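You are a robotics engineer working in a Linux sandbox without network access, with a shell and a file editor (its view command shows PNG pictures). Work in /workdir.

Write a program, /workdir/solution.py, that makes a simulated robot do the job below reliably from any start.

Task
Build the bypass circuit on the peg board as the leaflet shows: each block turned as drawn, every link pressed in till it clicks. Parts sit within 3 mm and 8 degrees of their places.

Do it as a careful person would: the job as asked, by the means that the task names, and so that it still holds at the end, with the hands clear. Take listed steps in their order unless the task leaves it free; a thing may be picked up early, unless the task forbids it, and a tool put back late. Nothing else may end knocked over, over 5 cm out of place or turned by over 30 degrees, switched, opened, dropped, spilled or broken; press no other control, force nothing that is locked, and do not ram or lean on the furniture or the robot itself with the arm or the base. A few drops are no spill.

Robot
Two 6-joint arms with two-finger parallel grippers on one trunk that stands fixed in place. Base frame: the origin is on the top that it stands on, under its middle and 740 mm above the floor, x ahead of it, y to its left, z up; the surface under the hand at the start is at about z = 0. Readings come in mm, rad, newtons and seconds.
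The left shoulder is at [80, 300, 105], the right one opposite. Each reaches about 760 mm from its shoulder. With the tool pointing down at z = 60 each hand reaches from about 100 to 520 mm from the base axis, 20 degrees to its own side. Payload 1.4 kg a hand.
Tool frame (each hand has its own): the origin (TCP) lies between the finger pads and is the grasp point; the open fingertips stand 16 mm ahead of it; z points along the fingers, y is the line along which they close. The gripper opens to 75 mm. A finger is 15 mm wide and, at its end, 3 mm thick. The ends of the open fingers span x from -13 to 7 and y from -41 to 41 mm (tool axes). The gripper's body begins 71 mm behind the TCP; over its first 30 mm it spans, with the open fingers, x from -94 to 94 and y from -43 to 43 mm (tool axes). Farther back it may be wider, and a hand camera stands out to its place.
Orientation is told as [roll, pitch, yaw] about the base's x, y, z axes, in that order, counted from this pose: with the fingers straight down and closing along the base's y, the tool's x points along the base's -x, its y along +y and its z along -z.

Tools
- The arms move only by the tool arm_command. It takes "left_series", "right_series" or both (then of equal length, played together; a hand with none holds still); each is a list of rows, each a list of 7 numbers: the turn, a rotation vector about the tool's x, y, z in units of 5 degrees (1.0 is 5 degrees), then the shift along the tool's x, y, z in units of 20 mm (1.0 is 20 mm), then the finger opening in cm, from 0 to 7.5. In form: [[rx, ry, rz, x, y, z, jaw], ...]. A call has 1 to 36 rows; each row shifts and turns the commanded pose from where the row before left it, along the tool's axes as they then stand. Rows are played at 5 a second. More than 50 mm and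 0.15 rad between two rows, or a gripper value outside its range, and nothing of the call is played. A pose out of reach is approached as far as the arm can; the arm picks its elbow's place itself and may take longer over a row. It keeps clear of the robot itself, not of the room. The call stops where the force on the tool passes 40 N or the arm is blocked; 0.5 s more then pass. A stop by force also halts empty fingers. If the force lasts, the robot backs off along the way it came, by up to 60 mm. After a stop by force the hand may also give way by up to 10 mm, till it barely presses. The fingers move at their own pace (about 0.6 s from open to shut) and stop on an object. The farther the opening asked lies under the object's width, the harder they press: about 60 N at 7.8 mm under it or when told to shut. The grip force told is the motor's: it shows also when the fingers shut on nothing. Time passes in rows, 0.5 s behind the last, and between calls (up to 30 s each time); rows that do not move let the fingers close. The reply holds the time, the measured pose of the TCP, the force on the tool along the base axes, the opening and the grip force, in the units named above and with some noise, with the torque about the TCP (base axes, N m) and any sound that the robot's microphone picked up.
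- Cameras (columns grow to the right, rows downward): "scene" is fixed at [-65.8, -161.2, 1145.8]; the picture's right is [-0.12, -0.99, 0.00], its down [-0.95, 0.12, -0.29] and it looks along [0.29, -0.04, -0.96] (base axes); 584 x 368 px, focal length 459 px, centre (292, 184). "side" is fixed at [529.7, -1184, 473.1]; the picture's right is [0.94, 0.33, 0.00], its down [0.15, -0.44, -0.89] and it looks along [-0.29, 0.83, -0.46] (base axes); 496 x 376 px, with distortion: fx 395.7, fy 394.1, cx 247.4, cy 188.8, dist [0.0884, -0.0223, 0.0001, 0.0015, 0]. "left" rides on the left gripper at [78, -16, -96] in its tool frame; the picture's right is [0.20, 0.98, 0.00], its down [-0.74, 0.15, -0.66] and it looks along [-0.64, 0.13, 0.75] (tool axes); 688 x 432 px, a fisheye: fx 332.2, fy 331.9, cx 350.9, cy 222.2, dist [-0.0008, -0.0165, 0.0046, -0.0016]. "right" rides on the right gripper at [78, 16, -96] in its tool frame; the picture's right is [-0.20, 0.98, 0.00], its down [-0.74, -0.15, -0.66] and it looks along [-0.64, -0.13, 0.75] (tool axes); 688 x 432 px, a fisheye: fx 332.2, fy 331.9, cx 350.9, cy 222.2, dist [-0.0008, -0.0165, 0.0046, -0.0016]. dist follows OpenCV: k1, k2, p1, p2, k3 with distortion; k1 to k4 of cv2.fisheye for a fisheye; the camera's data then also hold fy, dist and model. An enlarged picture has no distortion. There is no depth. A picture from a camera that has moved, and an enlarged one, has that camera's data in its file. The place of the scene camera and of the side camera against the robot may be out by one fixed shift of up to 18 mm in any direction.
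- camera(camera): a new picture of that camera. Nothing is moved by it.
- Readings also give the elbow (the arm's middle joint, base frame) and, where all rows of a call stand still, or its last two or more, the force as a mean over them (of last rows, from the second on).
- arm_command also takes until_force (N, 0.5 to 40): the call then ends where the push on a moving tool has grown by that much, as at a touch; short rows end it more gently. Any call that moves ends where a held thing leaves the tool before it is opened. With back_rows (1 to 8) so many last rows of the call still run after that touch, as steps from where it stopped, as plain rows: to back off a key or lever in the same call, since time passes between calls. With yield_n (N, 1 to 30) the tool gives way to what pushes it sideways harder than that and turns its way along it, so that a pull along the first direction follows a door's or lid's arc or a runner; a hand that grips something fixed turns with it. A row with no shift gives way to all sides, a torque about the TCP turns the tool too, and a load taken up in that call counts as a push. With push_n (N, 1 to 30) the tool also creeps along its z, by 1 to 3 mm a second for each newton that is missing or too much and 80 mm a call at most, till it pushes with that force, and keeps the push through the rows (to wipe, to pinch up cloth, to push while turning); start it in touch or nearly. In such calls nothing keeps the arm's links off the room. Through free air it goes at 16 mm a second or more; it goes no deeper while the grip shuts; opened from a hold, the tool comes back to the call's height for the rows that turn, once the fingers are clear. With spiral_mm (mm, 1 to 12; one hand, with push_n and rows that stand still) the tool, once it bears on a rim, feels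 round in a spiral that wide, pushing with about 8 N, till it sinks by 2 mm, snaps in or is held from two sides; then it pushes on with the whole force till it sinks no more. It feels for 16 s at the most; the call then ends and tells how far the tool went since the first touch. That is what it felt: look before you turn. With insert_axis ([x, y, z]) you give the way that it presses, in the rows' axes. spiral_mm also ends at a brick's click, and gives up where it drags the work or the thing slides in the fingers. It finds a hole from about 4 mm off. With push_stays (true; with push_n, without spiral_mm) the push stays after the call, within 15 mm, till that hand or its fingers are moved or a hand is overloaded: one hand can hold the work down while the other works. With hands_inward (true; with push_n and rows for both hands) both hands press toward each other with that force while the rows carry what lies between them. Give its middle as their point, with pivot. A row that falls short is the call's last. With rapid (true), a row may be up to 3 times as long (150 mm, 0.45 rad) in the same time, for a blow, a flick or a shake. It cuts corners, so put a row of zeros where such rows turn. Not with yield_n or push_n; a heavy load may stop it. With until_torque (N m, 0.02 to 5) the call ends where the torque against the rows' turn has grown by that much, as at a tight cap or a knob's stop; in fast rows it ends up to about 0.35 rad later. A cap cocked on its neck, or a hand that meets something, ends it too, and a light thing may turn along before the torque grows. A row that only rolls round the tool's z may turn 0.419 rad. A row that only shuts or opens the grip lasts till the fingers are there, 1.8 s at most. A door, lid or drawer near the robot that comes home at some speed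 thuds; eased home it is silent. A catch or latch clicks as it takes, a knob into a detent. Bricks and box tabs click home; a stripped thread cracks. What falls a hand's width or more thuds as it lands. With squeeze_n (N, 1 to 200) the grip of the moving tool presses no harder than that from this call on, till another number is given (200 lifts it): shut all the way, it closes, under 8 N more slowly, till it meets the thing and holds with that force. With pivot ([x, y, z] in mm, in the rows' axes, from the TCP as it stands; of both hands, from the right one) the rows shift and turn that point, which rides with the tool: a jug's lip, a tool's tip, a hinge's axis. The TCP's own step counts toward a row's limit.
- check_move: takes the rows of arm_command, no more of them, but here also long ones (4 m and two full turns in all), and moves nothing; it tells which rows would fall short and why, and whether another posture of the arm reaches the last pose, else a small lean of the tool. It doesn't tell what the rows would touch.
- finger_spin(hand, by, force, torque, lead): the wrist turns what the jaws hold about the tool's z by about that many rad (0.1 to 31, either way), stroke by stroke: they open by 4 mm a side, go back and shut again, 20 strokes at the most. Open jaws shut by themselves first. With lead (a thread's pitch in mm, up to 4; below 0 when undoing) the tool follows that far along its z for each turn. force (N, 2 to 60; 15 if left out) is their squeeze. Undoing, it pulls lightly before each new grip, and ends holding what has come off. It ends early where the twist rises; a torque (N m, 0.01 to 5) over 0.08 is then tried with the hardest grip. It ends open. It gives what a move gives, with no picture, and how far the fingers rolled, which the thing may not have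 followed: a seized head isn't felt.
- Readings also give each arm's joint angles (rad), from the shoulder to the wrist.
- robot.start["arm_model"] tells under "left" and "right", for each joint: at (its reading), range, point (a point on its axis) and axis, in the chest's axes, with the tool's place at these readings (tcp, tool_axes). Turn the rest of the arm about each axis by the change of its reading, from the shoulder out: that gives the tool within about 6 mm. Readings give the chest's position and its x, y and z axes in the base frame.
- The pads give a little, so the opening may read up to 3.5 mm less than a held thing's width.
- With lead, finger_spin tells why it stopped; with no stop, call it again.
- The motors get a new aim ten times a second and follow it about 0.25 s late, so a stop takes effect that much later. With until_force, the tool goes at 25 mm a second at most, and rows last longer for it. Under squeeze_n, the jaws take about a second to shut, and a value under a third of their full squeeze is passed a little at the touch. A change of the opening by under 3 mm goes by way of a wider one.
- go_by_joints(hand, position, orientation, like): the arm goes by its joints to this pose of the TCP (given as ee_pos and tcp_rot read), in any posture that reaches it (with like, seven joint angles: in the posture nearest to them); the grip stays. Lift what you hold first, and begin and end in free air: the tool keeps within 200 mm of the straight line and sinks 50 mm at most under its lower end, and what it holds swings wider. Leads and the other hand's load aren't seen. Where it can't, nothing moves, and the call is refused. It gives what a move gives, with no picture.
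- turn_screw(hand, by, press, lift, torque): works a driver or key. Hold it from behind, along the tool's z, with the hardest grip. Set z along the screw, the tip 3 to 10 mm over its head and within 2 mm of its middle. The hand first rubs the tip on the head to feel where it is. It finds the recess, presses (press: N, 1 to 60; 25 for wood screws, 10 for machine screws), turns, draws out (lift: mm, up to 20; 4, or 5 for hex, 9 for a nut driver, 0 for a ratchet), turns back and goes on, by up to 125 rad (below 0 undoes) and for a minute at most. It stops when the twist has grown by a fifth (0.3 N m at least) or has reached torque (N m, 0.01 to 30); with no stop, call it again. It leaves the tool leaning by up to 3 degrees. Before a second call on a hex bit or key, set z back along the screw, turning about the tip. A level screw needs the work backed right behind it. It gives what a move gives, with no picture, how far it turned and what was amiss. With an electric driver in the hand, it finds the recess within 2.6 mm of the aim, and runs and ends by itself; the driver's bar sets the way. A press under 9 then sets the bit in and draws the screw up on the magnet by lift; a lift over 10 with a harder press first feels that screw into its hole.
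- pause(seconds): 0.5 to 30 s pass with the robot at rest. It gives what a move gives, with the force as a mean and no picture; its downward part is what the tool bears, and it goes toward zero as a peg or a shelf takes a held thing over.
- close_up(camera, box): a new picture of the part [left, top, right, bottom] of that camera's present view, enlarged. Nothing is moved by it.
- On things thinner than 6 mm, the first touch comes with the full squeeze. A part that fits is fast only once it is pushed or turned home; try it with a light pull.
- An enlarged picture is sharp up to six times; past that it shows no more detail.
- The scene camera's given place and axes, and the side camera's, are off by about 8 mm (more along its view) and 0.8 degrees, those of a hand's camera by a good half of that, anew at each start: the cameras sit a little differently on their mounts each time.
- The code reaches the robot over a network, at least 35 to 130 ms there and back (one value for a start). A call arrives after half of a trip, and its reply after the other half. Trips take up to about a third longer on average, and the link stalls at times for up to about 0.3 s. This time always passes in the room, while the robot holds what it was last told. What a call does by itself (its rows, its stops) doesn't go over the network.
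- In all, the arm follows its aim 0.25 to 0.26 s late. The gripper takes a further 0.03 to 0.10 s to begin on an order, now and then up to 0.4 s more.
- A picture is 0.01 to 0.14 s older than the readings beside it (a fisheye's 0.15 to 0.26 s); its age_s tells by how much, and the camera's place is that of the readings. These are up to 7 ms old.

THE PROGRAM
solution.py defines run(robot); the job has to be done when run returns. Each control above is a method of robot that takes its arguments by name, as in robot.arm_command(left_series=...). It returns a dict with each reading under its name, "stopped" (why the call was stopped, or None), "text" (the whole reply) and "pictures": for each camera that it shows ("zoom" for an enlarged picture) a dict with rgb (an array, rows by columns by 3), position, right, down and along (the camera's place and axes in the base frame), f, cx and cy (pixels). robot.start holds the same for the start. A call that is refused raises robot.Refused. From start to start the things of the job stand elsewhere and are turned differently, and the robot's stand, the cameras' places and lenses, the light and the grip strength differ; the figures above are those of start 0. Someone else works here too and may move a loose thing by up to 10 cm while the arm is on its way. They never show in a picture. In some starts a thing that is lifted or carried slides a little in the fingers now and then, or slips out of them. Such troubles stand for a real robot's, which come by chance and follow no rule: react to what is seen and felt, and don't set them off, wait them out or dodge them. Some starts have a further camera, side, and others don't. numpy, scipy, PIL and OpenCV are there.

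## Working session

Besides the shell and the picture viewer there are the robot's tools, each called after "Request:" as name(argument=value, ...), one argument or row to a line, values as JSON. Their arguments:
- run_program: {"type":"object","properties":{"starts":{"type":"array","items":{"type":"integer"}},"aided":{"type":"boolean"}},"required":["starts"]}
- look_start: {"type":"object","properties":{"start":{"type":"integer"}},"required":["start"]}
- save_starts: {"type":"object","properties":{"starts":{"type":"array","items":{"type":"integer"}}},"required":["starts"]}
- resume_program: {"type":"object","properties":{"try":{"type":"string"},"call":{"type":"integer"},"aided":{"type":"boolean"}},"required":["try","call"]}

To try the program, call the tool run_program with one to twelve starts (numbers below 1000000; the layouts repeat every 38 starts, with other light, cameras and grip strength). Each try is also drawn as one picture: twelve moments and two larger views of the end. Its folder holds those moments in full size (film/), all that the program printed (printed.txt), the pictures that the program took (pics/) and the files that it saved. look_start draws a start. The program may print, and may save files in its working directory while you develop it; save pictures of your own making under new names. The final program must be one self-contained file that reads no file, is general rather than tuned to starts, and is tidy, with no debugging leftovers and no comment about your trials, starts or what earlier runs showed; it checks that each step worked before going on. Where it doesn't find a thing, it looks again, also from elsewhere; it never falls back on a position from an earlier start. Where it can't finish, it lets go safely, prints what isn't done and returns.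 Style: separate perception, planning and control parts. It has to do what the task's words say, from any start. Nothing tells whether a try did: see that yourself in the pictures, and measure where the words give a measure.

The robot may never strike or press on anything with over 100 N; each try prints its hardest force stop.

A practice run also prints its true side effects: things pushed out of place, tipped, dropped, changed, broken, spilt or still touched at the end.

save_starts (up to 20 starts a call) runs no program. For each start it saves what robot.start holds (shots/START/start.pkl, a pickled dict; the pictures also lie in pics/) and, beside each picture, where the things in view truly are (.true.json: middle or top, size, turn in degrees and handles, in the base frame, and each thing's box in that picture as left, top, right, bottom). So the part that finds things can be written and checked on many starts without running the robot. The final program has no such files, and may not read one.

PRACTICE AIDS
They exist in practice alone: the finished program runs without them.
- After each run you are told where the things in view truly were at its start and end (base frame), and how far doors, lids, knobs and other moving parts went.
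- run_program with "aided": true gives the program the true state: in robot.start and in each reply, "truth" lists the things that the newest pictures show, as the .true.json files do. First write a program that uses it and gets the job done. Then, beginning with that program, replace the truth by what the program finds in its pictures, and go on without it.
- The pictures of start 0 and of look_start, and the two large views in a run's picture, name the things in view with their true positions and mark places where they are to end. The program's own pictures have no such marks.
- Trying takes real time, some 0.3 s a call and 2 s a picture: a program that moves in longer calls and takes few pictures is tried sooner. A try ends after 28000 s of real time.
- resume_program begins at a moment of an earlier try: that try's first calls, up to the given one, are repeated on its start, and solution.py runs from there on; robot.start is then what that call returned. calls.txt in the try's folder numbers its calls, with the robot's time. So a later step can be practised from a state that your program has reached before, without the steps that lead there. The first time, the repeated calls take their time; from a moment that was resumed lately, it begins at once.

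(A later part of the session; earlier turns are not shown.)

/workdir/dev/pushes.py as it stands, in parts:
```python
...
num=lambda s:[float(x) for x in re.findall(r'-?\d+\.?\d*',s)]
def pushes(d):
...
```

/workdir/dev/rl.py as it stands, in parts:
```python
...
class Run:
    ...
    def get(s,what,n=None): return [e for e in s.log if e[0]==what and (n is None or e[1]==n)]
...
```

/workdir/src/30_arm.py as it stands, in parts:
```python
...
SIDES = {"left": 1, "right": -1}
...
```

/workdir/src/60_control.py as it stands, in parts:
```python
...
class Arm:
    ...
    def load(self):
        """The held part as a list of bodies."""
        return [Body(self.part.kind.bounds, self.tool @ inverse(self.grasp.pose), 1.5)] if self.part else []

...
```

```bash
cd /workdir; cat dev/trace.py; cat dev/rl.py; for s in 17 3 11; do echo == $s; grep -n -i "trouble\|sit right" runs/021_start$s/out.txt | cut -c1-200; done
```

```text
cv2.setNumThreads(1)
import pickle, time, traceback, sys
np.set_printoptions(precision=1,suppress=True,linewidth=200)
OUT=open('out.txt','w'); LOG=[]; T0=time.time(); ST={'calls':0,'pics':0,'clock':0,'depth':0}
def P(*a): print('%4d %4.0f'%(ST['calls'],ST['clock']),' '*ST['depth'],*a,file=OUT,flush=True)
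def tw(T): return pose_twist(T)*[57.3,57.3,57.3,1,1,1]
def att(T): return 'up' if T[2,2]>.8 else 'down' if T[2,2]<-.8 else 'lie'
def ps(p): return f'{p.kind.name[:3]}({p.centre[0]:.0f},{p.centre[1]:.0f},{p.centre[2]:.0f} {att(p.pose)} {yaw_of(p.pose)/DEG:.0f} s{p.score:.0f})'
def hook(owner,name,before=None,after=None):
    f=owner[name] if isinstance(owner,dict) else getattr(owner,name)
    def g(*a,**k):
        if before: before(*a,**k)
        r=f(*a,**k)
        if after: after(r,*a,**k)
        return r
    owner.__setitem__(name,g) if isinstance(owner,dict) else setattr(owner,name,g)
class TimeUp(BaseException): pass
LIMIT=2400
def _call(r,rig,name,**k):
    if time.time()-T0>LIMIT and not ST.get('up'): ST['up']=1; Job.finish=lambda j:print('TIME UP',len(j.layout.filled)); raise TimeUp()
    if name=='arm_command': LOG.append(('cmd',ST['calls']+1,k,{a:b for a,b in r.items() if a not in('text','pictures')}))
    ST['calls']+=1; ST['clock']=r.get('clock',ST['clock'])
    if name in('camera','close_up'): ST['pics']+=1; ST['last']=r['pictures']
    if r.get('truth') and name=='camera': LOG.append(('truth',ST['calls'],r['truth']))
    if any('out of reach' in x for x in r): P('  ! short',[v for x,v in r.items() if 'out of reach' in x][0][:120])
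    if r.get('heard') or r.get('stopped') and not ST.get('pushing'): P('  !',(r.get('stopped') or '').replace('the force on the tool changed by as much as was asked','touch').split('; the commanded')[0][:150],r.get('heard',''),k.get('until_force'),[r[s+'_ft_force'] for s in SIDES if s+'_series' in k])
hook(Rig,'call',after=_call)
def _pic(r,arm):
    ST['pic']=r; r.n=ST['calls']; cv2.imwrite(f'p{r.n}.png',r.rgb[...,::-1]); d={k:v for k,v in ST['last'][arm.name].items() if k!='rgb'}
    LOG.append(('pic',r.n,d,arm.side,arm.camera,arm.tool,arm.opening,arm.joints,arm.rig.arms[-arm.side].joints))
hook(Arm,'picture',after=_pic)
def _scene(r,rig): r.n=ST['calls']; cv2.imwrite(f'p{r.n}.png',r.rgb[...,::-1]); LOG.append(('scene',r.n,r.focal,r.centre,r.told))
hook(Rig,'scene_picture',after=_scene)
def snap(L): return dict(state=L.calibration.state.copy(),cov=L.calibration.covariance.copy(),rack=L.rack,leaflet=L.leaflet,clutter=[b.solid.corners for b in L.clutter],loose=[(q.kind.name,q.pose,q.doubt,q.score) for q in L.loose],filled=[SLOTS.index(s) for s in L.filled],cell_doubts=L.cell_doubts.copy())
def _fb(f,L,view,robot,doubt): P(' board p%d'%view[0].n,'%.2f'%f.support,f.count,tw(inverse(L.board)@f.pose),'doubt',doubt*[57,57,57,1,1,1]); LOG.append(('board',view[0].n,view[1],f.pose,snap(L)))
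hook(Layout,'fit_board',after=_fb)
def _sp0(L,view,robot,low,high,doubt): LOG.append(('before',view[0].n,view[1],low,high,snap(L),doubt)); ST['t']=time.time()
def _sp(r,L,view,robot,low,high,doubt): P(' parts p%d %.0fs'%(view[0].n,time.time()-ST['t']),*map(ps,r)); LOG.append(('parts',view[0].n,view[1],[(q.kind.name,q.pose) for q in r]))
hook(Layout,'see_parts',_sp0,_sp)
def _zoom(r,arm,picture,body):
    r.n=ST['calls']; cv2.imwrite(f'p{r.n}.jpg',r.rgb[...,::-1],[1,96]); d={k:v for k,v in ST['last']['zoom'].items() if k!='rgb'}
    LOG.append(('pic',r.n,d,arm.side,arm.camera,arm.tool,arm.opening,arm.joints,arm.rig.arms[-arm.side].joints))
hook(Arm,'close_up',after=_zoom)
hook(Job,'pick',lambda job,arm,plan:ST.update(pick=1) or (plan.part.kind.is_link and (arm.close_up(ST['pic'],plan.part.body),LOG.append(('hover',ST['calls'],arm.camera,plan.part.kind.name,plan.part.pose,ST['pic'].n,snap(job.layout))))))
hook(Arm,'feel_in',lambda arm,*a:ST.update(p0=arm.tool[:3,3],t0=ST['clock']),lambda r,arm,*a:P(' felt %.0fs'%(ST['clock']-ST['t0']),arm.tool[:3,3]-ST['p0'],{k:v for k,v in arm.rig.reply.items() if not k.startswith(('left_','right_','chest','clock','text','pictures','left joints','right joints')) and v}))
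def _fl(r,view,close,tool,opening,kind,held,m): P(' load p%d'%view[0].n,opening,'m' if m else 'new','NONE' if r is None else tw(r@inverse(held))); LOG.append(('load',view[0].n,view[1],kind.name,tool@(held if r is None else r),tool@held,m))
hook(globals(),'fit_load',after=_fl)
hook(globals(),'fit_fingers',after=lambda f,view,tool,o:P(' fingers %.2f'%f.support,tw(inverse(tool)@f.pose)))
hook(globals(),'locate',after=lambda f,*a:P(' locate %.2f'%f.support,tw(f.pose)))
hook(globals(),'find_path',after=lambda r,po,room,a,b,w:r is None and (P(' NOPATH',w,a,b),LOG.append(('nopath',0,po.side,a,b,po.opening))))
hook(Layout,'sits',after=lambda r,L,view,robot,board,slot:(r or P(' sits',r,slot),LOG.append(('sits',view[0].n,view[1],slot.kind.name,board@slot.pose,r))))
def _ch(p,job,parts): P('plan %.0fs'%(time.time()-ST['t']),len(parts),p and ('LR'[p.side<0],ps(p.part),'axis',p.grasp.axis,'g%.1f c%.1f care%d'%(p.grasp.cost,p.cost,CARES.index(p.care))))
hook(Job,'choose',lambda *a:ST.update(t=time.time()),_ch)
hook(Arm,'grip',before=lambda arm,part,grasp:P(' grip off',tw(inverse(part.pose@grasp.entry)@arm.tool)))
hook(Job,'push_home',lambda *a:ST.update(pushing=1),lambda *a:ST.update(pushing=0))
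hook(Job,'push_home',lambda job,arm,T:P(' push from',arm.tool[:3,3]-T[:3,3],tw(inverse(T)@arm.tool)[:3]),lambda r,job,arm,T:P(' pushed',r,arm.tool[:3,3]-T[:3,3],job.rig.reply[arm.name+'_ft_force']))
hook(Job,'seat',lambda job,arm,slot,*a:P('SEAT',slot,'real %.0f'%(time.time()-T0)))
hook(Job,'set_down',lambda job,arm,T:P('SETDOWN',T[:3,3],att(T)))
hook(Job,'hand_over',lambda job,arm,d:P('HANDOVER',d.target[:3,3]))
hook(Job,'lose',lambda job,p:P('LOSE',ps(p)))
hook(Job,'inspect',lambda job,p,k=None:P('INSPECT',p))
hook(Job,'survey',lambda job:P('SURVEY'))
hook(Job,'check_all',lambda job:P('CHECKALL'))
hook(Job,'let_go',lambda job,arm:P('LETGO'))
hook(Layout,'forget',lambda L,p:P(' forget',ps(p)))
hook(Job,'look_further',lambda job,c,a:P('FURTHER',len(c)))
hook(Job,'steady',lambda job:P('RECOVER',sys.exc_info()[1],[(a.opening,a.tool[:3,3]) for a in job.arms.values()]))
hook(Job,'set_up',after=lambda r,job:P('SETUP',job.calibration.state[:3],[job.calibration.offsets(s)/DEG for s in (1,-1)],'real %.0f'%(time.time()-T0)))
_run=run
def run(robot):
    try: _run(robot)
    except TimeUp: P('TIME UP')
    except BaseException: P(traceback.format_exc()); raise
    finally: P('END real %.0f'%(time.time()-T0)); pickle.dump(LOG,open('log.pkl','wb'))
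from data import *
class Run:
    def __init__(s,name):
        s.dir=glob.glob(f'/workdir/runs/{name}*')[0]; s.log=pickle.load(open(s.dir+'/log.pkl','rb')); s.meta={e[1]:e for e in s.log if e[0] in('pic','scene')}
    def pic(s,n):
        e=s.meta[n]; rgb=cv2.imread(glob.glob(f'{s.dir}/p{n}.*')[0])[...,::-1].copy()
        if e[0]=='pic': return Picture({**e[2],'rgb':rgb})
        return Picture(dict(rgb=rgb,f=e[2][0],cx=e[3][0]+.5,cy=e[3][1]+.5,position=e[4][:3,3],right=e[4][:3,0],down=e[4][:3,1],along=e[4][:3,2]))
    def get(s,what,n=None): return [e for e in s.log if e[0]==what and (n is None or e[1]==n)]
    def robot(s,n):
        e=s.meta[n]
        if e[0]=='scene': return [b for k in (1,-1) for b in arm_bodies(k,parked(k)+[0,0,0,.05,0,0],75)]
        _,_,_,side,cam,tool,op,q,q2=e; return gripper_blockers(tool,op)+arm_bodies(side,q,op)[:2]+arm_bodies(-side,q2,75)
def restore(d):
    C=Calibration(); C.state=d['state'].copy() if len(d['state'])==34 else np.r_[d['state'][:3],np.zeros(7),d['state'][3:]]
    if d['cov'].shape==C.covariance.shape: C.covariance=d['cov'].copy()
    L=Layout(C); L.rack=d['rack']; L.leaflet=d['leaflet']; L.clutter=[Body(Solid(c,spacing=20.),np.eye(4),5.) for c in d['clutter']]
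    L.loose=[Part(NAME[k],p,db,sc) for k,p,db,sc in d['loose']]; L.filled=[SLOTS[i] for i in d['filled']]; L.cell_doubts=d['cell_doubts'].copy() if 'cell_doubts' in d else np.where(d['seen'],3.,np.inf); return L
def ps(p): return f'{p.kind.name[:3]}({p.centre[0]:.0f},{p.centre[1]:.0f},{p.centre[2]:.0f} {att(p.pose)} {yaw_of(p.pose)/DEG:.0f} s{p.score:.0f})'
def crop(p,cam,kind,T,half=60,k=2,dots=True,bl=()):
    im=overlay(p,cam,[(kind.shape,np.eye(4))],T,bl,k=k) if dots else cv2.resize(p.rgb[...,::-1].copy(),None,fx=k,fy=k,interpolation=cv2.INTER_CUBIC)
    u=np.clip(p.project(apply(inverse(cam)@T,kind.centre)),half,[p.width-half,p.height-half]).astype(int); return im[(u[1]-half)*k:(u[1]+half)*k,(u[0]-half)*k:(u[0]+half)*k].copy()
def label(im,t): cv2.putText(im,t,(2,13),0,.45,(0,255,255),1,cv2.LINE_AA); return im
def sheet(ims,cols,f='/tmp/o.png'):
    ims=list(ims); ims+=[np.zeros_like(ims[0])]*(-len(ims)%cols); cv2.imwrite(f,np.vstack([np.hstack(ims[i:i+cols]) for i in range(0,len(ims),cols)]))
== 17
== 3
== 11
```

```bash
cd /workdir; cat dev/pushes.py; for s in 17 3 11 9; do echo == $s; python3 dev/pushes.py 021_start$s | cut -c1-200; done
```

```text
import sys,re,glob,pickle,numpy as np
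np.set_printoptions(precision=1,suppress=True,linewidth=200)
num=lambda s:[float(x) for x in re.findall(r'-?\d+\.?\d*',s)]
def pushes(d):
    L=open(d+'/out.txt').read().split('\n'); log={e[1]:e for e in pickle.load(open(d+'/log.pkl','rb')) if e[0]=='cmd'}
    for i,l in enumerate(L):
        if 'SEAT' in l: slot=l.split('SEAT')[1].split('on the')[0].strip()
        if 'load p' in l: load=l.split('load')[1]
        if 'push from' in l:
            j=next((j for j in range(i,min(len(L),i+8)) if 'pushed' in L[j]),None)
            if j is None: continue
            a,b=int(l.split()[0]),int(L[j].split()[0]); v=num(l.split('push from')[1])
            s='left' if 'left_series' in log[a+1][2] else 'right'; p0=np.array(log[a][3][s+'_ee_pos'])-v[:3]
            yield dict(slot=slot,n=a,start=np.array(v),ok='True' in L[j],load=load,side=s,steps=[(np.array(log[k][3][s+'_ee_pos'])-p0,np.array(log[k][3][s+'_ft_force']),bool(log[k][3]['stopped']),log[k][3].get('heard')) for k in range(a+1,b+1)])
if __name__=='__main__':
    for d in sorted(glob.glob(f'/workdir/runs/{sys.argv[1]}*')):
        P=list(pushes(d)); Lk=[p for p in P if 'link' in p['slot']]; B=[p for p in P if 'link' not in p['slot']]
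        print(d[14:],'blocks',sum(p['ok'] for p in B),'/',len(B),'links',sum(p['ok'] for p in Lk),'/',len(Lk),'pushes needed',[len(p['steps']) for p in Lk if p['ok']])
        for p in P:
            if not p['ok'] and len(sys.argv)>2: print('  ',p['n'],p['side'][0],p['slot'][:3],p['slot'].split('at')[1],p['start'][:3],*['| %s %s%s'%(a,np.round(f[2]),'S'*st) for a,f,st,h in p['steps']])
== 17
021_start17 blocks 10 / 10 links 10 / 16 pushes needed [1, 1, 2, 1, 1, 1, 1, 2, 2, 1]
== 3
021_start3 blocks 10 / 10 links 10 / 15 pushes needed [2, 1, 1, 2, 1, 2, 1, 2, 2, 1]
== 11
021_start11 blocks 10 / 11 links 10 / 11 pushes needed [1, 1, 1, 1, 1, 1, 1, 2, 1, 1]
== 9
021_start9 blocks 10 / 10 links 9 / 10 pushes needed [1, 1, 1, 2, 1, 2, 1, 1, 2]
```

```bash
cd /workdir; for s in 17 3 11; do echo == $s; cat runs/021_start$s/printed.txt | cut -c1-160; done; for s in 17 3 11 9; do python3 dev/pushes.py 021_start$s v| cut -c1-200; done; grep -h felt runs/021_start{17,3,11,9}/out.txt | sed 's/.truth.*//' | cut -c1-260
```

```text
== 17
Trouble: the elbow block slipped in the left hand.
Trouble: the short link at (72, 0) on the board didn't go in.
The circuit is built.
== 3
Trouble: the elbow block slipped in the left hand.
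Trouble: the short link slipped in the left hand.
Trouble: the long link at (-36, 30) on the board didn't go in.
The circuit is built.
== 11
Trouble: the tee block slipped in the right hand.
Trouble: the tee block isn't where it was.
Trouble: the coil block isn't where it was.
The circuit is built.
021_start17 blocks 10 / 10 links 10 / 16 pushes needed [1, 1, 2, 1, 1, 1, 1, 2, 2, 1]
   806 l sho  (72, -60) [-0.2 -0.8 11.4] | [-0.1 -0.3  7.6] 2.0S | [-2.   6.6  2.3] 6.0
   819 l sho  (72, -60) [-0.3  0.2  8.2] | [-0.7 -3.3  8.7] 0.0S | [-0.7 -2.8  6.8] 10.0
   925 l sho  (72, 0) [-0.   0.3 10.4] | [0.1 0.2 9. ] 0.0S | [-0.5 -1.7  8.1] 10.0
   938 l sho  (72, 0) [-0.7 -0.7 10.4] | [-0.3 -0.6 10.3] 0.0S | [-0.1 -0.9  9.1] 7.0
   948 l sho  (72, 0) [ 0.4  0.3 10.7] | [ 1.7 -1.1  9.2] 0.0S | [ 2.3 -0.6  8.5] 9.0
   967 l sho  (72, 0) [ 0.3 -0.8 10.7] | [ 0.7 -1.8  9.3] -1.0S | [ 1.  -1.6  8.4] 4.0
021_start3 blocks 10 / 10 links 10 / 15 pushes needed [2, 1, 1, 2, 1, 2, 1, 2, 2, 1]
   540 l lon  (36, 30) [ 0.1  0.4 10.5] | [ 0.2 -0.3  9. ] 1.0S | [ 0.  -1.   8.4] 9.0
   680 r lon  (-36, 30) [ 0.9 -2.6  9.4] | [ 2.1 -2.8  8.1] 2.0S | [ 6.9 -2.4 -4.3] 5.0S
   691 r lon  (-36, 30) [-0.6 -0.7  9.1] | [ 0.9 -2.1  7.2] -1.0S | [ 8.1  0.7 -5.6] 4.0S
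   702 r lon  (-36, 30) [-1.5 -1.8  8. ] | [ 1.1 -1.3  7.8] 4.0S | [ 7.1  2.5 -4.5] 5.0S
   721 r lon  (-36, 30) [1.1 1.8 8.6] | [3.5 0.3 9.3] 0.0S | [12.2  3.6  2.2] 10.0
021_start11 blocks 10 / 11 links 10 / 11 pushes needed [1, 1, 1, 1, 1, 1, 1, 2, 1, 1]
   441 r coi  (72, -30) [-0.1  0.2 12.2] | [-3.7 -0.4  8. ] 4.0S | [-3.2 -2.1  6.6] 8.0
   795 r sho  (72, -60) [-1.7 -0.6  8.3] | [-2.  -1.7  7.3] 0.0S | [-2.4  0.9  5.3] 7.0
021_start9 blocks 10 / 10 links 9 / 10 pushes needed [1, 1, 1, 2, 1, 2, 1, 1, 2]
   431 r sho  (0, 60) [-0.3 -0.  11.8] | [-0.1 -4.4  3.9] -0.0S | [-1.4 -0.6 -1.6] 8.0
 105  230   felt 18s [ 3.4 -1.7 -6.9] {'the left tool went since the first touch': [1.2, -0.6, 0.1], 
 611  969   felt 6s [ 1.1  1.3 -6.6] {'stopped': 'stopped in row 3 (right hand): it sank and bears again, or is held from two sides; the commanded pose is now the measured one', 'the right tool went since the first touch': [1.1, 1.2, -6.8], 'heard': 'snap', 's
 771 1208   felt 9s [-0.4  1.4 -7.4] {'stopped': 'stopped in row 3 (right hand): it sank and bears again, or is held from two sides; the commanded pose is now the measured one', 'the right tool went since the first touch': [-1.0, 1.4, -6.6], 'heard': 'snap', '
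 808 1295   felt 17s [-2.1  6.6 -6.8] {'the left tool went since the first touch': [-1.9, 4.2, -4.8], 
 821 1325   felt 17s [-0.3  0.4 -3.1] {'the left tool went since the first touch': [0.5, -0.3, -0.2], 
 839 1350   felt 8s [-0.8 -0.2 -2.3] {'stopped': 'stopped in row 3 (left hand): it sank and bears again, or is held from two sides; the commanded pose is now the measured one', 'the left tool went since the first touch': [-0.6, -0.1, -1.3], 'heard': 'snap', 's
 927 1511   felt 17s [-0.2 -1.3 -0.9] {'the left tool went since the first touch': [0.4, -0.2, -0.2], 
 940 1540   felt 17s [ 0.3 -0.  -1.2] {'the left tool went since the first touch': [0.3, 0.0, 0.0], 
 950 1567   felt 17s [ 0.4  0.3 -0.8] {'the left tool went since the first touch': [-0.2, -0.5, 0.0], 
 969 1601   felt 17s [ 0.1 -0.1 -0.9] {'the left tool went since the first touch': [0.4, -0.1, 0.0], 
 419  648   felt 13s [ 0.4 -3.2 -6.8] {'stopped': 'stopped in row 3 (left hand): it sank and bears again, or is held from two sides; the commanded pose is now the measured one', 'the left tool went since the first touch': [1.2, -2.0, -6.4], 'heard': 'snap', 's
 542  856   felt 17s [-0.3 -1.  -0.4] {'the left tool went since the first touch': [0.2, 0.1, -0.2], 
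 554  870   felt 3s [-1.2 -0.9 -6.1] {'stopped': 'stopped in row 3 (left hand): it sank and bears again, or is held from two sides; the commanded pose is now the measured one', 'the left tool went since the first touch': [-0.8, -1.1, -6.2], 'heard': 'snap', 's
 619  971   felt 3s [-0.6 -0.8 -8. ] {'stopped': 'stopped in row 3 (right hand): it sank and bears again, or is held from two sides; the commanded pose is now the measured one', 'the right tool went since the first touch': [0.7, -0.4, -0.9], 'heard': 'snap', '
 682 1071   felt 16s [  6.    1.4 -12.8] {'stopped': 'stopped in row 3 (right hand): it sank and bears again, or is held from two sides; the commanded pose is now the measured one', 'the right tool went since the first touch': [6.0, 2.0, -11.6], 'stopped in ro
 693 1099   felt 17s [  8.5   3.9 -13.2] {'stopped': 'stopped in row 3 (right hand): it sank and bears again, or is held from two sides; the commanded pose is now the measured one', 'the right tool went since the first touch': [8.1, 5.1, -11.6], 'stopped in ro
 704 1128   felt 16s [  7.9   4.5 -12.7] {'stopped': 'stopped in row 3 (right hand): it sank and bears again, or is held from two sides; the commanded pose is now the measured one', 'the right tool went since the first touch': [7.3, 4.9, -11.5], 'stopped in ro
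 723 1159   felt 14s [ 6.9  4.3 -6.4] {'the right tool went since the first touch': [8.8, 3.4, -2.8], 
 734 1174   felt 3s [-0.6  0.1 -7.8] {'stopped': 'stopped in row 3 (right hand): it sank and bears again, or is held from two sides; the commanded pose is now the measured one', 'the right tool went since the first touch': [-0.2, 0.5, -0.7], 'heard': 'snap', '
 892 1490   felt 3s [-1.   1.5 -7.8] {'stopped': 'stopped in row 3 (left hand): it sank and bears again, or is held from two sides; the commanded pose is now the measured one', 'the left tool went since the first touch': [0.2, -0.3, -0.8], 'heard': 'snap', 'st
 443  860   felt 18s [ 0.3 -1.9 -1.9] {'the right tool went since the first touch': [0.8, -0.5, -0.2], 
 797 1362   felt 17s [-0.7  1.7 -1.9] {'the right tool went since the first touch': [0.2, -0.1, -0.3], 
 810 1384   felt 9s [-2.2  1.9 -8.5] {'stopped': 'stopped in row 3 (right hand): it sank and bears again, or is held from two sides; the commanded pose is now the measured one', 'the right tool went since the first touch': [-2.8, 1.4, -7.2], 'heard': 'snap', '
 229  406   felt 6s [ 3.   0.7 -6.4] {'stopped': 'stopped in row 3 (right hand): it sank and bears again, or is held from two sides; the commanded pose is now the measured one', 'the right tool went since the first touch': [2.7, 1.0, -6.8], 'stopped in row 3 (
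 433  715   felt 17s [ 0.7  3.1 -4.2] {'the right tool went since the first touch': [0.2, -0.6, -2.8], 
 508  830   felt 12s [ 0.1 -4.  -7.6] {'stopped': 'stopped in row 3 (right hand): it sank and bears again, or is held from two sides; the commanded pose is now the measured one', 'the right tool went since the first touch': [0.7, -3.9, -6.7], 'heard': 'snap', 
 575  941   felt 16s [ 1.4  1.5 -7.4] {'stopped': 'stopped in row 3 (right hand): it sank and bears again, or is held from two sides; the commanded pose is now the measured one', 'the right tool went since the first touch': [-0.2, 2.0, -6.5], 'heard': 'snap', 
 705 1132   felt 7s [ 1.9  0.3 -6.6] {'stopped': 'stopped in row 3 (right hand): it sank and bears again, or is held from two sides; the commanded pose is now the measured one', 'the right tool went since the first touch': [2.2, 0.9, -6.7], 'heard': 'snap', 's
```

```bash
cd /workdir/dev; export OMP_NUM_THREADS=1; cat loads.py; cat > t.py <<'E'
import pickle
log=pickle.load(open('/workdir/runs/021_start17/log.pkl','rb'))
for e in log:
    if e[0]=='cmd' and 918<=e[1]<=928:
        t=e[3].get('truth'); print(e[1],len(t) if t else None,[x for x in t if 'link' in str(x.get('name'))][:0], e[3]['left_ee_pos'])
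        if e[1]==925: print(t if isinstance(t,dict) else t[:3])
E
python3 t.py | cut -c1-900
```

```text
from rl import *
BOARD={'021_start9':(360,-250),'021_start17':(360,50),'021_start3':(360,150),'021_start11':(360,-250)}
def cases(kind='short link'):
    out=[]
    for name,B in BOARD.items():
        r=Run(name); TR={e[1]:e[2] for e in r.get('truth')}; BF={e[1]:e for e in r.get('board')}; cur=None
        for e in r.get('load'):
            n=e[1]; m=r.meta[n]
            if not e[6]: cur=dict(name=name[9:],n=n,kind=NAME[e[3]],wide=(r.pic(n),e[2]),close=(r.pic(n+1),e[2]),tool=m[5],op=m[6],prior=inverse(m[5])@e[5],got=inverse(m[5])@e[4],ref=None) if e[3]==kind else None
            elif cur and cur['ref'] is None and n in BF:
                t=[t for t in TR[n] if t['name']==kind and t['centre'][2]>38]
                cur['ref']=(inverse(BF[n][3])@m[5],np.array(t[0]['centre'])-[*B,0] if t else None,t[0]['tilt'] if t else None); cur['later']=((r.pic(n),e[2]),(r.pic(n+1),e[2]),m[5]); out.append(cur)
    return out
def err(c,held):
    T=c['ref'][0]@held; d=apply(T,[0,0,9])-c['ref'][1]; ax=c['ref'][0][:3,0]*[1,1,0]; ax=unit(ax); return np.array([d@ax,d@np.cross([0,0,1],ax),d[2],np.degrees(np.arccos(T[2,2]))-c['ref'][2]])
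if __name__=='__main__':
    C=cases(); print(len(C))
    for key in('prior','got'):
        E=np.array([err(c,c[key]) for c in C]); print(key,E.mean(0),E.std(0),np.abs(E).max(0))
    for corners,fil,cre in (((2.8,5),1.1,True),((2.8,5),1.1,False),((2.8,5),.7,True),((2.8,5.5),.8,False),((2.5,5),.7,False),((3,5),1.0,False)):
        S=[Shape([rounded_box(46,12,7,18,c,fil,spacing=.7,creases=cre)]) for c in (corners,corners[::-1])]; E=[];sup=[]
        for c in C:
            fing=gripper_blockers(c['tool'],c['op'],.7)
            f=max((fit_pose([(s,c['prior'])],c['close'],c['tool'],np.array([.8*DEG,1.2*DEG,.8*DEG,2.5,.5,2.5]),fing,(3,1.5,.8,.6,.4)) for s in S),key=lambda f:f.score)
            E.append(err(c,inverse(c['tool'])@f.pose@c['prior'])); sup.append(f.support)
        E=np.array(E); print(corners,fil,cre,'%.2f'%np.mean(sup),E.mean(0),E.std(0),np.abs(E).max(0))
918 16 [] [428.9, 50.5, 71.0]
922 16 [] [428.1, 52.2, 67.8]
923 16 [] [429.9, 51.3, 65.8]
924 16 [] [429.1, 52.7, 63.5]
925 16 [] [429.1, 52.5, 62.2]
[{'name': 'inlet block', 'centre': [360.0, 140.0, 21.0], 'size': [40.0, 40.0, 18.0], 'yaw': -90.0, 'tilt': 0, 'foot_top_z': [12.0, 30.0]}, {'name': 'outlet block', 'centre': [360.0, 20.0, 21.0], 'size': [40.0, 40.0, 18.0], 'yaw': -90.0, 'tilt': 0, 'foot_top_z': [12.0, 30.0]}, {'name': 'tee block', 'centre': [360.0, 80.0, 21.0], 'size': [40.0, 40.0, 18.0], 'yaw': -90.0, 'tilt': 0, 'foot_top_z': [12.0, 30.0]}]
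926 16 [] [429.2, 52.4, 60.8]
927 16 [] [428.6, 50.5, 59.9]
928 16 [] [426.3, 51.0, 84.0]
```

```bash
cd /workdir/dev; export OMP_NUM_THREADS=1; cat > t.py <<'E'
import pickle
log=pickle.load(open('/workdir/runs/021_start17/log.pkl','rb'))
for e in log:
    if e[0]=='cmd' and 912<=e[1]<=929:
        t=e[3].get('truth'); print(e[1],[(x['centre'],x['yaw'],x['tilt'],x['foot_top_z']) for x in t if 'link' in x['name'] and abs(x['centre'][0]-432)<12 and abs(x['centre'][1]-50)<12], e[3]['left_ee_pos'])
E
python3 t.py | cut -c1-200; sed -n '/^ *91[0-9] /,/^ *99[0-9] /p' ../runs/021_start17/out.txt | grep -v felt | cut -c1-170 | head -70
```

```text
915 [] [379.0, 43.1, 111.8]
916 [([431.0, 48.0, 64.0], 89.0, 2, [55.0, 74.0])] [428.0, 53.0, 85.8]
917 [([431.0, 47.0, 51.0], 89.0, 3, [41.0, 61.0])] [428.2, 52.2, 72.9]
918 [([432.0, 46.0, 49.0], 89.0, 2, [39.0, 59.0])] [428.9, 50.5, 71.0]
922 [([431.0, 47.0, 46.0], 89.0, 2, [36.0, 56.0])] [428.1, 52.2, 67.8]
923 [([433.0, 47.0, 44.0], 89.0, 2, [34.0, 54.0])] [429.9, 51.3, 65.8]
924 [([431.0, 48.0, 42.0], 90.0, 2, [32.0, 52.0])] [429.1, 52.7, 63.5]
925 [([432.0, 48.0, 40.0], 90.0, 2, [31.0, 50.0])] [429.1, 52.5, 62.2]
926 [([433.0, 48.0, 40.0], 90.0, 2, [30.0, 50.0])] [429.2, 52.4, 60.8]
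927 [([433.0, 48.0, 39.0], 91.0, 1, [30.0, 49.0])] [428.6, 50.5, 59.9]
928 [([429.0, 46.0, 63.0], 90.0, 2, [53.0, 73.0])] [426.3, 51.0, 84.0]
929 [([430.0, 49.0, 57.0], 90.0, 2, [47.0, 66.0])] [426.7, 54.1, 77.7]
 914 1477   load p913 10.9 new [ 0.2 -1.2 -0.3 -0.1 -0.2  0.6]
 916 1485  SEAT short link at (72, 0) on the board real 1718
 921 1488   load p920 10.9 m [-0.  0. -0.  0. -0.  0.]
 921 1488   board p920 0.87 2343 [-0.1 -0.1  0.1  0.2 -0.  -0.3] doubt [0.  0.  0.  0.2 0.2 0.2]
 925 1492   push from [-0.   0.3 10.4] [-0.1 -0.   0.1]
 927 1511   pushed False [-0.  -0.9  8.1] [0.6, -0.3, 9.9]
 933 1516   load p932 10.9 m [-0.  0. -0.  0.  0.  0.]
 933 1516   board p932 0.86 2333 [-0.1 -0.1  0.2  0.2 -0.1 -0.4] doubt [0.  0.  0.  0.2 0.2 0.2]
 938 1521   push from [-0.7 -0.7 10.4] [-0.  -0.1 -0.1]
 940 1540   pushed False [-0.3 -0.8  8.1] [0.2, -0.8, 7.4]
 946 1545   load p945 10.9 m [-0.  0. -0. -0.  0.  0.]
 946 1545   board p945 0.86 2342 [ 0.   0.   0.1  0.   0.1 -0.3] doubt [0.  0.  0.  0.2 0.2 0.2]
 948 1548   push from [ 0.4  0.3 10.7] [-0.1  0.   0.1]
 950 1567   pushed False [ 2.2 -0.5  8.3] [1.6, -0.1, 9.0]
 951 1569  RECOVER the short link at (72, 0) on the board didn't go in [(10.9, array([427.7,  66.3,  79.3])), (62.7, array([-110.5, -487.4,  154.1]))]
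 956 1572   load p955 10.9 m [-0.  0. -0.  0. -0.  0.]
 957 1573  SEAT short link at (72, 0) on the board real 1828
 962 1576   load p961 10.9 m [-0.  0. -0. -0.  0.  0.]
 962 1576   board p961 0.85 2341 [ 0.  -0.2 -0.   0.4  0.3 -0.1] doubt [0.  0.  0.  0.2 0.2 0.2]
 967 1582   push from [ 0.3 -0.8 10.7] [-0.1 -0.2 -0. ]
 969 1601   pushed False [ 1.1 -1.3  7.8] [-1.6, 2.0, 3.9]
 975 1606   load p974 10.9 m [-0.  0. -0. -0.  0.  0.]
 975 1606   board p974 0.85 2327 [-0.  -0.   0.1  0.   0.2  0.1] doubt [0.  0.  0.  0.2 0.2 0.1]
 977 1608   push from [0.2 1.2 9.4] [0.1 0.2 0. ]
 978 1611    ! stopped in row 9 (left hand): touch snap 10.0 [[-0.6, -0.4, 0.6]]
 978 1611   pushed True [-0.8  1.3  1.7] [-0.6, -0.4, 0.6]
 983 1616   board p983 0.83 2776 [ 0.1 -0.  -0.1 -0.1 -0.4 -0.8] doubt [0.  0.  0.  0.2 0.2 0.2]
 983 1616  CHECKALL
 986 1620   board p986 0.78 3009 [-0.  -0.  -0.   0.2  0.7  0.4] doubt [0.  0.  0.  0.2 0.2 0.2]
 986 1620   sits None short link at (-72, -60) on the board
 986 1620   sits None short link at (72, -60) on the board
 989 1624   board p989 0.82 3320 [-0.1 -0.  -0.1  0.   0.3 -0.3] doubt [0.  0.  0.  0.2 0.2 0.1]
 989 1624  INSPECT [428.6  60.3  23. ]
 992 1629   parts p992 0s
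```

```bash
cd /workdir/dev; export OMP_NUM_THREADS=1; cat > pushtruth.py <<'E'
import sys,glob,pickle,numpy as np
from pushes import pushes,num
np.set_printoptions(precision=1,suppress=True,linewidth=200)
for d in sorted(glob.glob(f'/workdir/runs/{sys.argv[1]}*')):
    log={e[1]:e for e in pickle.load(open(d+'/log.pkl','rb')) if e[0]=='cmd'}
    for p in pushes(d):
        if 'short' not in p['slot']: continue
        def tr(n):
            T=log[n][3]['truth']; o=[t for t in T if t['name']=='outlet block'][0]['centre']; B=np.array(o[:2])+[0,30]; s=B+num(p['slot'].split('at')[1])
            t=min([t for t in T if t['name']=='short link'],key=lambda t:np.linalg.norm(t['centre'][:2]-s)); return np.r_[t['centre'][:2]-s,t['centre'][2]-32,t['yaw']%180-90,t['tilt']]
        try: print(d[23:],p['n'],p['side'][0],'est',p['start'][:3],'true',tr(p['n']),'touch',tr(p['n']+1),'end',tr(p['n']+len(p['steps'])),['FAIL','ok','spiral'][p['ok']*len(p['steps'])])
        except Exception as e: print(d[23:],p['n'],'?')
E
python3 pushtruth.py 021
```

```text
11 576 r est [ 1.3 -0.3 10.5] true [1. 0. 9. 0. 1.] touch [0. 0. 0. 0. 1.] end [0. 0. 0. 0. 1.] ok
11 664 r est [ 0.2 -0.3 11.7] true [ 0. -1. 12.  0.  1.] touch [0. 0. 0. 0. 1.] end [0. 0. 0. 0. 1.] ok
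11 695 r est [ 0.   0.3 11.9] true [ 0.  0. 12.  0.  1.] touch [0. 0. 0. 0. 1.] end [0. 0. 0. 0. 1.] ok
11 731 r est [-0.4  0.5 11.3] true [-1. -2.  8.  1.  5.] touch [0. 0. 1. 0. 2.] end [0. 0. 1. 0. 2.] ok
11 795 r est [-1.7 -0.6  8.3] true [-2. -2.  8.  0.  1.] touch [-2. -3.  7.  0.  1.] end [-1. -5.  8.  0.  5.] FAIL
11 808 r est [ 0.6 -0.2  9.6] true [ 0. -2.  9.  0.  1.] touch [ 2. -2.  8.  0.  2.] end [0. 0. 0. 0. 2.] spiral
11 897 r est [-0.5 -0.1 10.9] true [-1.  0. 10.  1.  2.] touch [0. 0. 1. 0. 2.] end [0. 0. 1. 0. 2.] ok
17 576 l est [ 1.2 -0.1 11.8] true [ 1. -1. 11.  1.  0.] touch [0. 0. 0. 1. 0.] end [0. 0. 0. 1. 0.] ok
17 705 l est [-0.7  1.3  9. ] true [-1.  0.  7.  1.  3.] touch [0. 0. 1. 0. 2.] end [0. 0. 1. 0. 2.] ok
17 738 r est [-0.1  0.5 12. ] true [ 1.  1. 11.  0.  0.] touch [0. 0. 0. 0. 0.] end [0. 0. 0. 0. 0.] ok
17 769 r est [ 0.2 -1.6  9.2] true [ 1. -2.  9.  0.  1.] touch [ 1. -2.  7.  0.  1.] end [0. 0. 0. 0. 1.] spiral
17 806 l est [-0.2 -0.8 11.4] true [ 0. -2. 10. -1.  3.] touch [ 0. -2.  7. -1.  3.] end [ 0.  0.  3. -1.  7.] FAIL
17 819 l est [-0.3  0.2  8.2] true [-1. -2.  8.  0.  1.] touch [ 0. -4.  8. -1.  2.] end [ 2. -5.  7. -1.  2.] FAIL
17 837 l est [0.5 0.1 9.7] true [ 1. -1. 11. -1.  3.] touch [ 1.  0.  2. -1.  4.] end [0. 0. 0. 0. 1.] spiral
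17 925 l est [-0.   0.3 10.4] true [ 0. -2.  8.  0.  2.] touch [ 1. -2.  8.  0.  2.] end [ 1. -2.  7.  1.  1.] FAIL
17 938 l est [-0.7 -0.7 10.4] true [ 0. -3.  8.  0.  2.] touch [ 1. -3.  8.  0.  2.] end [ 1. -3.  7.  0.  2.] FAIL
17 948 l est [ 0.4  0.3 10.7] true [ 0. -2.  8.  0.  1.] touch [ 2. -3.  8.  0.  2.] end [ 3. -4.  7. -1.  2.] FAIL
17 967 l est [ 0.3 -0.8 10.7] true [ 1. -3.  9.  0.  1.] touch [ 2. -3.  8.  0.  2.] end [ 2. -3.  7.  0.  2.] FAIL
17 977 l est [0.2 1.2 9.4] true [ 1. -1.  7.  0.  1.] touch [0. 0. 0. 0. 1.] end [0. 0. 0. 0. 1.] ok
3 417 l est [ 0.1  0.5 10.6] true [-1.  1. 12.  0.  1.] touch [-2.  1.  7.  0.  0.] end [ 0.  0.  1. -1.  2.] spiral
3 470 l est [-0.3  0.   7.9] true [-1.  0.  8.  0.  1.] touch [0. 0. 0. 0. 1.] end [0. 0. 0. 0. 1.] ok
3 582 l est [-0.3  0.6  9.8] true [0. 0. 8. 0. 1.] touch [0. 0. 0. 0. 0.] end [0. 0. 0. 0. 0.] ok
3 649 r est [ 0.2 -0.5  8.3] true [1. 0. 7. 0. 0.] touch [0. 0. 0. 0. 0.] end [0. 0. 0. 0. 0.] ok
3 890 l est [ 0.1 -0.3  9.5] true [ 0. -1.  8.  0.  3.] touch [ 1. -1.  7.  0.  3.] end [0. 0. 0. 0. 0.] spiral
3 1001 l est [ 0.3 -0.6  9.4] true [0. 0. 8. 0. 1.] touch [0. 0. 0. 0. 0.] end [0. 0. 0. 0. 0.] ok
9 431 r est [-0.3 -0.  11.8] true [-1. -1. 14.  0.  2.] touch [ 0. -6.  7.  0.  2.] end [ 0. -8.  5.  1.  8.] FAIL
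9 442 r est [-0.1 -0.1 12. ] true [-1. -1. 14.  0.  1.] touch [0. 0. 0. 0. 1.] end [0. 0. 0. 0. 1.] ok
9 474 r est [-0.1 -0.6  8.4] true [ 0. -1.  7.  1.  2.] touch [0. 0. 1. 1. 2.] end [0. 0. 1. 1. 2.] ok
9 506 r est [-0.1  0.6  8.4] true [ 0.  2. 10.  0.  1.] touch [-1.  3.  7.  0.  1.] end [0. 0. 0. 0. 1.] spiral
9 573 r est [ 0.3 -0.  11.3] true [ 0. -1. 11.  1.  0.] touch [-1. -2.  7.  1.  1.] end [0. 0. 0. 0. 0.] spiral
9 605 r est [-0.1  0.2 10.8] true [ 0.  1. 10.  0.  1.] touch [0. 0. 0. 0. 0.] end [0. 0. 0. 0. 0.] ok
9 703 r est [-1.6 -1.3  8. ] true [-2. -1.  7.  0.  1.] touch [-2. -1.  7.  0.  0.] end [0. 0. 0. 0. 0.] spiral
```

```bash
cd /workdir/dev; export OMP_NUM_THREADS=1; cat ../src/30_arm.py | sed -n 1,100p; sed -n '/^105[0-9] /,/^117[0-9] /p' ../runs/021_start9/out.txt | grep -v felt | cut -c1-190 | head -60
```

```text
# ======================================================================
# The arms' kinematics and calibration
# ======================================================================

SIDES = {"left": 1, "right": -1}
DOWN = np.diag([-1.0, 1.0, -1.0])
SHOULDER_OFFSET, UPPER_ARM, FOREARM, WRIST_LINK = 20.0, 264.0, (245.0, 60.0), 74.0
LIMBS, ELBOW_KINK = np.array([UPPER_ARM, math.hypot(*FOREARM)]), math.atan2(FOREARM[1], FOREARM[0])
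TCP_FROM_WRIST = np.array([-44.0, 0.0, -166.3])
HAND_MIDDLE = np.array([-39.0, 0.0, -86.0])
BACKLASH = np.array([0.11, 0.06, 0.02, 0.04, 0.10, 0.08]) * DEG


def arm_base(side):
    return np.array([60.0, 300.0 * side, 105.0])


def joint_limits(side):
    """Of the turn, shoulder, elbow, wrist pitch, wrist swing and roll."""
    turn_range = (-3.0, 2.55) if side > 0 else (-2.55, 3.0)
    return np.array([turn_range, (-1.53, 2.05), (0.5, 3.05), (-1.535, 1.535), (-1.535, 1.535), (-2.055, 2.055)]).T


def joint_frames(side, joints):
    """The frames behind each joint and, last, the tool's."""
    steps = [pose(rot_z(joints[0]), arm_base(side)),
             pose(rot_y(joints[1]), (SHOULDER_OFFSET, 0, 0)),
             pose(rot_y(joints[2] - np.pi / 2), (0, 0, UPPER_ARM)),
             pose(rot_y(joints[3] - np.pi / 2), (FOREARM[0], 0, FOREARM[1])),
             pose(rot_x(joints[4]), (0, 0, -WRIST_LINK)),
             pose(rot_z(joints[5])),
             pose(DOWN, TCP_FROM_WRIST)]
    return list(itertools.accumulate(steps, np.matmul))


def forward(side, joints):
    return joint_frames(side, joints)[-1]


def to_cylinder(joints):
    """The turn, the wrist's reach and height from the shoulder, and the hand's pitch, swing and roll."""
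    slopes = np.array([joints[1], joints[1] + joints[2] - ELBOW_KINK])
    return np.array([joints[0], LIMBS @ np.sin(slopes), LIMBS @ np.cos(slopes), joints[1:4].sum() - np.pi, *joints[4:]])


def from_cylinder(heading, ahead, up, pitch, swing, roll):
    """The joint angles for these coordinates, or None if the wrist is too far."""
    cosine = (ahead ** 2 + up ** 2 - LIMBS @ LIMBS) / (2 * LIMBS.prod())
    if abs(cosine) > 1:
        return None
    bend = math.acos(cosine)
    shoulder = math.atan2(ahead, up) - math.atan2(LIMBS[1] * math.sin(bend), LIMBS[0] + LIMBS[1] * cosine)
    elbow = bend + ELBOW_KINK
    return np.array([heading, shoulder, elbow, wrap(pitch + np.pi - shoulder - elbow), swing, roll])


def solve_joints(side, tool):
    """The joint angles for a pose of the tool, or None if it is too far."""
    hand = tool[:3, :3] @ DOWN
    wrist = tool[:3, 3] - hand @ TCP_FROM_WRIST - arm_base(side)
    heading = math.atan2(wrist[1], wrist[0])
    local = rot_z(-heading) @ hand
    pitch = math.atan2(local[0, 2], local[2, 2])
    return from_cylinder(heading, math.hypot(*wrist[:2]) - SHOULDER_OFFSET + WRIST_LINK * math.sin(pitch),
                         wrist[2] + WRIST_LINK * math.cos(pitch), pitch,
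                         math.atan2(-local[1, 2], math.hypot(*local[1, :2])), math.atan2(*local[1, :2]))


def nominal_mount(side):
    """The hand camera's pose in the tool's frame, as designed."""
    along = unit(np.array([-0.643, 0.133 * side, 0.754]))
    right = unit(np.cross([0, 0, -1], along))
    return pose(np.stack([right, np.cross(along, right), along], 1), (78.2, -16.2 * side, -96.4))


MOUNTS = {side: nominal_mount(side) for side in SIDES.values()}


def sag_levers(side, joints):
    """The lever of the hand's weight about the shoulder, the elbow, the wrist's pitch and its swing."""
    frames = joint_frames(side, joints)
    middle = apply(frames[-1], HAND_MIDDLE)
    axes = [(frames[index][:3, 3], frames[index][:3, axis]) for index, axis in ((1, 1), (2, 1), (3, 1), (4, 0))]
    return np.array([(middle[0] - point[0]) * axis[1] - (middle[1] - point[1]) * axis[0] for point, axis in axes])


class Calibration:
    """A Kalman filter for the board's place and for all that makes the hands and their cameras miss their readings."""
    BOARD, STAND, SAG = slice(0, 3), slice(3, 6), slice(6, 10)
    OFFSETS, MOUNT = {1: slice(10, 16), -1: slice(22, 28)}, {1: slice(16, 22), -1: slice(28, 34)}

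    def __init__(self):
        self.state = np.zeros(34)
        self.state[self.SAG] = np.array([0.1, 0.15, 0.6, 0.7]) * DEG      # for each 100 mm of lever
        arm = [*np.array([1.0, 1.0, 1.5, 2.0, 2.0, 2.0]) * DEG, *spread(0.35, 0.35, 3.5, 3.5)]
        self.covariance = np.diag(np.square([30, 30, 3 * DEG, 0.8 * DEG, 0.8 * DEG, 3.0,
                                             *np.array([0.06, 0.15, 0.3, 0.4]) * DEG, *arm, *arm]))

    def board(self, state=None):
        return flat_pose(*(self.state if state is None else state)[self.BOARD])
1051 1570   grip off [ 0.3 -0.   0.2  0.5 -0.8  0.2]
1056 1574   load p1055 56.9 new [ 0.1  3.4 -0.1 -0.7  0.1 -1.3]
1056 1574  HANDOVER [260.   0. 140.]
1060 1582   load p1059 56.9 m [-0.  0.  0.  0.  0.  0.]
1062 1594    ! short row 24 (row 24: the arm would meet the other arm; short by 4.0 mm and 0.017 rad)
1063 1594    ! short row 1 (row 1: the arm would meet the other arm; short by 27.0 mm and 0.122 rad)
1064 1595    ! short row 1 (row 1: the arm would meet the other arm; short by 12.0 mm and 0.087 rad)
1065 1596    ! short row 1 (row 1: the arm would meet the other arm; short by 11.0 mm and 0.087 rad)
1065 1596  RECOVER the left arm fell short [(30.7, array([263.8, 174.3,  87.1])), (56.9, array([254.8,  -0. , 155.9]))]
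1072 1611   load p1071 56.9 m [ 0.  0. -0.  0.  0.  0.]
1072 1611  HANDOVER [260.   0. 140.]
1076 1614   load p1075 56.9 m [ 0.  0.  0.  0.  0. -0.]
1087 1642   grip off [ 0.2 -0.3  0.2 -1.4 -0.2  0.3]
1096 1660   load p1095 11.0 new [ 0.1  1.7 -0.1 -1.4 -0.2 -1.3]
1098 1669  SETDOWN [290. -70.   0.] up
1101 1670   load p1100 10.8 m [-0.  0. -0.  0.  0.  0.]
1107 1679  FURTHER 364
1114 1705   parts p1114 0s
1114 1705  FURTHER 343
1117 1712   parts p1117 0s
1117 1712  FURTHER 312
1120 1718   parts p1120 0s
1120 1718  SURVEY
1132 1727   locate 0.88 [   0.     0.    -0.2  328.3 -520.5    0. ]
1132 1727   locate 0.99 [   0.3    0.9    0.7  493.  -169.7   -5. ]
1132 1727   parts p1132 1s lon(293,-71,12 up -0 s209)
1132 1727  FURTHER 279
1136 1746   parts p1136 0s
1136 1746  FURTHER 258
1139 1749   parts p1139 0s
1139 1749  FURTHER 243
1143 1758   parts p1143 0s
1143 1758  FURTHER 233
1146 1762   parts p1146 0s
1146 1762  FURTHER 228
1146 1762  FURTHER 213
1149 1767   parts p1149 0s
1149 1767  FURTHER 202
1152 1771   parts p1152 1s lon(291,-68,11 up -1 s206)
1152 1771  FURTHER 194
1155 1778   parts p1155 0s
1155 1778  FURTHER 186
1158 1784   parts p1158 0s
1158 1784  FURTHER 183
1161 1788   parts p1161 0s
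1161 1788  FURTHER 177
1164 1804    ! stopped in row 15 (right hand): the force on the tool passed its limit at 40 N (the readings are from after the stop)  None [[1.0, -0.9, 0.3]]
1164 1804  RECOVER the right arm was stopped: stopped in row 15 (right hand): the force on the tool passed its limit at 40 N (the readings are from after the stop); the commanded pose is now
1166 1806  FURTHER 166
1175 1841   parts p1175 0s
```

```bash
cd /workdir/dev; export OMP_NUM_THREADS=1; cat > t.py <<'E'
from rl import *
np.set_printoptions(precision=2,suppress=True,linewidth=200)
r=Run('021_start9')
for n in (1060,1061,1062,1065,1162,1163,1164,1165,1166):
    for e in r.get('cmd',n):
        a=e[3]; print(n,[ (k,len(v)) for k,v in e[2].items() if 'series' in k],a['stopped'] and a['stopped'][:30])
        for s,sd in SIDES.items():
            print('  ',s,a[s+'_ee_pos'],a[s+'_tcp_rot'],a[s+'_joint angles'],a[s+'_elbow'])
E
python3 t.py; sed -n '/^117[5-9] /,$p' ../runs/021_start9/out.txt | grep -v "felt\|FURTHER\|parts p.* 0s$" | cut -c1-150 | head -30
```

```text
1061 [('left_series', 25)] None
   left [200.4, 495.8, 189.2] [0.148, -0.138, 0.37] [-0.819, -0.119, 0.0, 1.674, 1.396, 1.646, -0.445] [52.0, 292.0, 367.0]
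   right [264.1, 16.8, 162.5] [-0.347, -0.412, 2.531] [0.935, 0.084, 0.0, 1.63, 1.061, 1.176, -1.449] [85.1, -265.9, 367.8]
1062 [('left_series', 25)] None
   left [277.3, 164.8, 96.6] [0.421, -0.037, -1.925] [0.812, -0.367, 0.0, 2.311, 0.803, 1.723, -1.136] [9.0, 354.1, 351.9]
   right [264.1, 16.9, 162.6] [-0.347, -0.412, 2.531] [0.935, 0.086, 0.0, 1.628, 1.061, 1.176, -1.449] [85.1, -265.9, 367.8]
1065 [('left_series', 15)] None
   left [278.6, 163.0, 96.7] [0.429, -0.033, -1.939] [0.815, -0.367, 0.0, 2.313, 0.792, 1.724, -1.148] [8.9, 354.0, 351.1]
   right [264.1, 16.9, 162.6] [-0.347, -0.412, 2.531] [0.935, 0.086, 0.0, 1.628, 1.061, 1.176, -1.449] [85.1, -265.9, 367.8]
1162 [('right_series', 25)] None
   left [-121.6, 504.0, 156.4] [0.046, -0.057, 2.29] [-2.272, 0.126, 0.0, 1.56, 1.4, 1.618, 0.017] [26.0, 340.0, 367.1]
   right [409.0, -249.6, 184.0] [-0.221, -0.326, 1.534] [0.133, 0.106, 0.0, 1.484, 1.269, 1.295, -1.326] [107.8, -294.2, 368.0]
1163 [('right_series', 25)] None
   left [-121.6, 504.0, 156.4] [0.046, -0.057, 2.29] [-2.272, 0.126, 0.0, 1.56, 1.4, 1.618, 0.017] [26.0, 340.0, 367.1]
   right [46.6, -113.8, 164.3] [0.211, 0.021, 1.527] [1.47, -0.131, 0.0, 1.81, 1.496, 1.361, -0.059] [59.0, -313.8, 366.9]
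1164 [('right_series', 15)] stopped in row 15 (right hand)
   left [-121.7, 504.1, 156.3] [0.045, -0.06, 2.29] [-2.272, 0.126, 0.0, 1.56, 1.398, 1.618, 0.017] [26.0, 340.0, 367.1]
   right [-42.2, -219.3, 112.1] [0.089, 0.229, 1.59] [2.075, -0.29, 0.0, 2.185, 1.407, 1.386, 0.48] [87.0, -348.1, 358.1]
1165 [('left_series', 2)] None
   left [-121.7, 504.1, 156.3] [0.045, -0.06, 2.29] [-2.272, 0.126, 0.0, 1.56, 1.398, 1.618, 0.017] [26.0, 340.0, 367.1]
   right [-42.2, -220.0, 112.8] [0.085, 0.234, 1.59] [2.077, -0.286, 0.0, 2.182, 1.412, 1.386, 0.48] [86.0, -348.0, 357.9]
1166 [('right_series', 2)] None
   left [-121.7, 504.1, 156.3] [0.045, -0.06, 2.29] [-2.272, 0.126, 0.0, 1.56, 1.398, 1.618, 0.017] [26.0, 340.0, 367.1]
   right [-42.2, -220.0, 112.8] [0.085, 0.234, 1.592] [2.077, -0.286, 0.0, 2.182, 1.412, 1.386, 0.48] [86.0, -348.0, 357.9]
1187 1877  SURVEY
1199 1886   locate 0.89 [   0.     0.    -0.2  328.3 -520.5    0. ]
1199 1886   locate 0.99 [   0.3    0.9    0.7  493.  -169.7   -5. ]
1199 1886   parts p1199 2s lon(292,-70,10 up -0 s212)
1251 2020   parts p1251 1s lon(293,-72,11 up -0 s137)
1254 2025   parts p1254 0s lon(292,-72,11 up -1 s90)
1282 2102   parts p1282 1s lon(293,-72,12 up -0 s205)
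1287 2116    ! short row 1 (row 1: joint 4 at its end (1 is at the shoulder); short by 12.0 mm and 0.035 rad)
1296 2133   parts p1296 0s lon(292,-70,12 up -0 s87)
1328 2225  TIME UP
1328 2225  END real 2403
```

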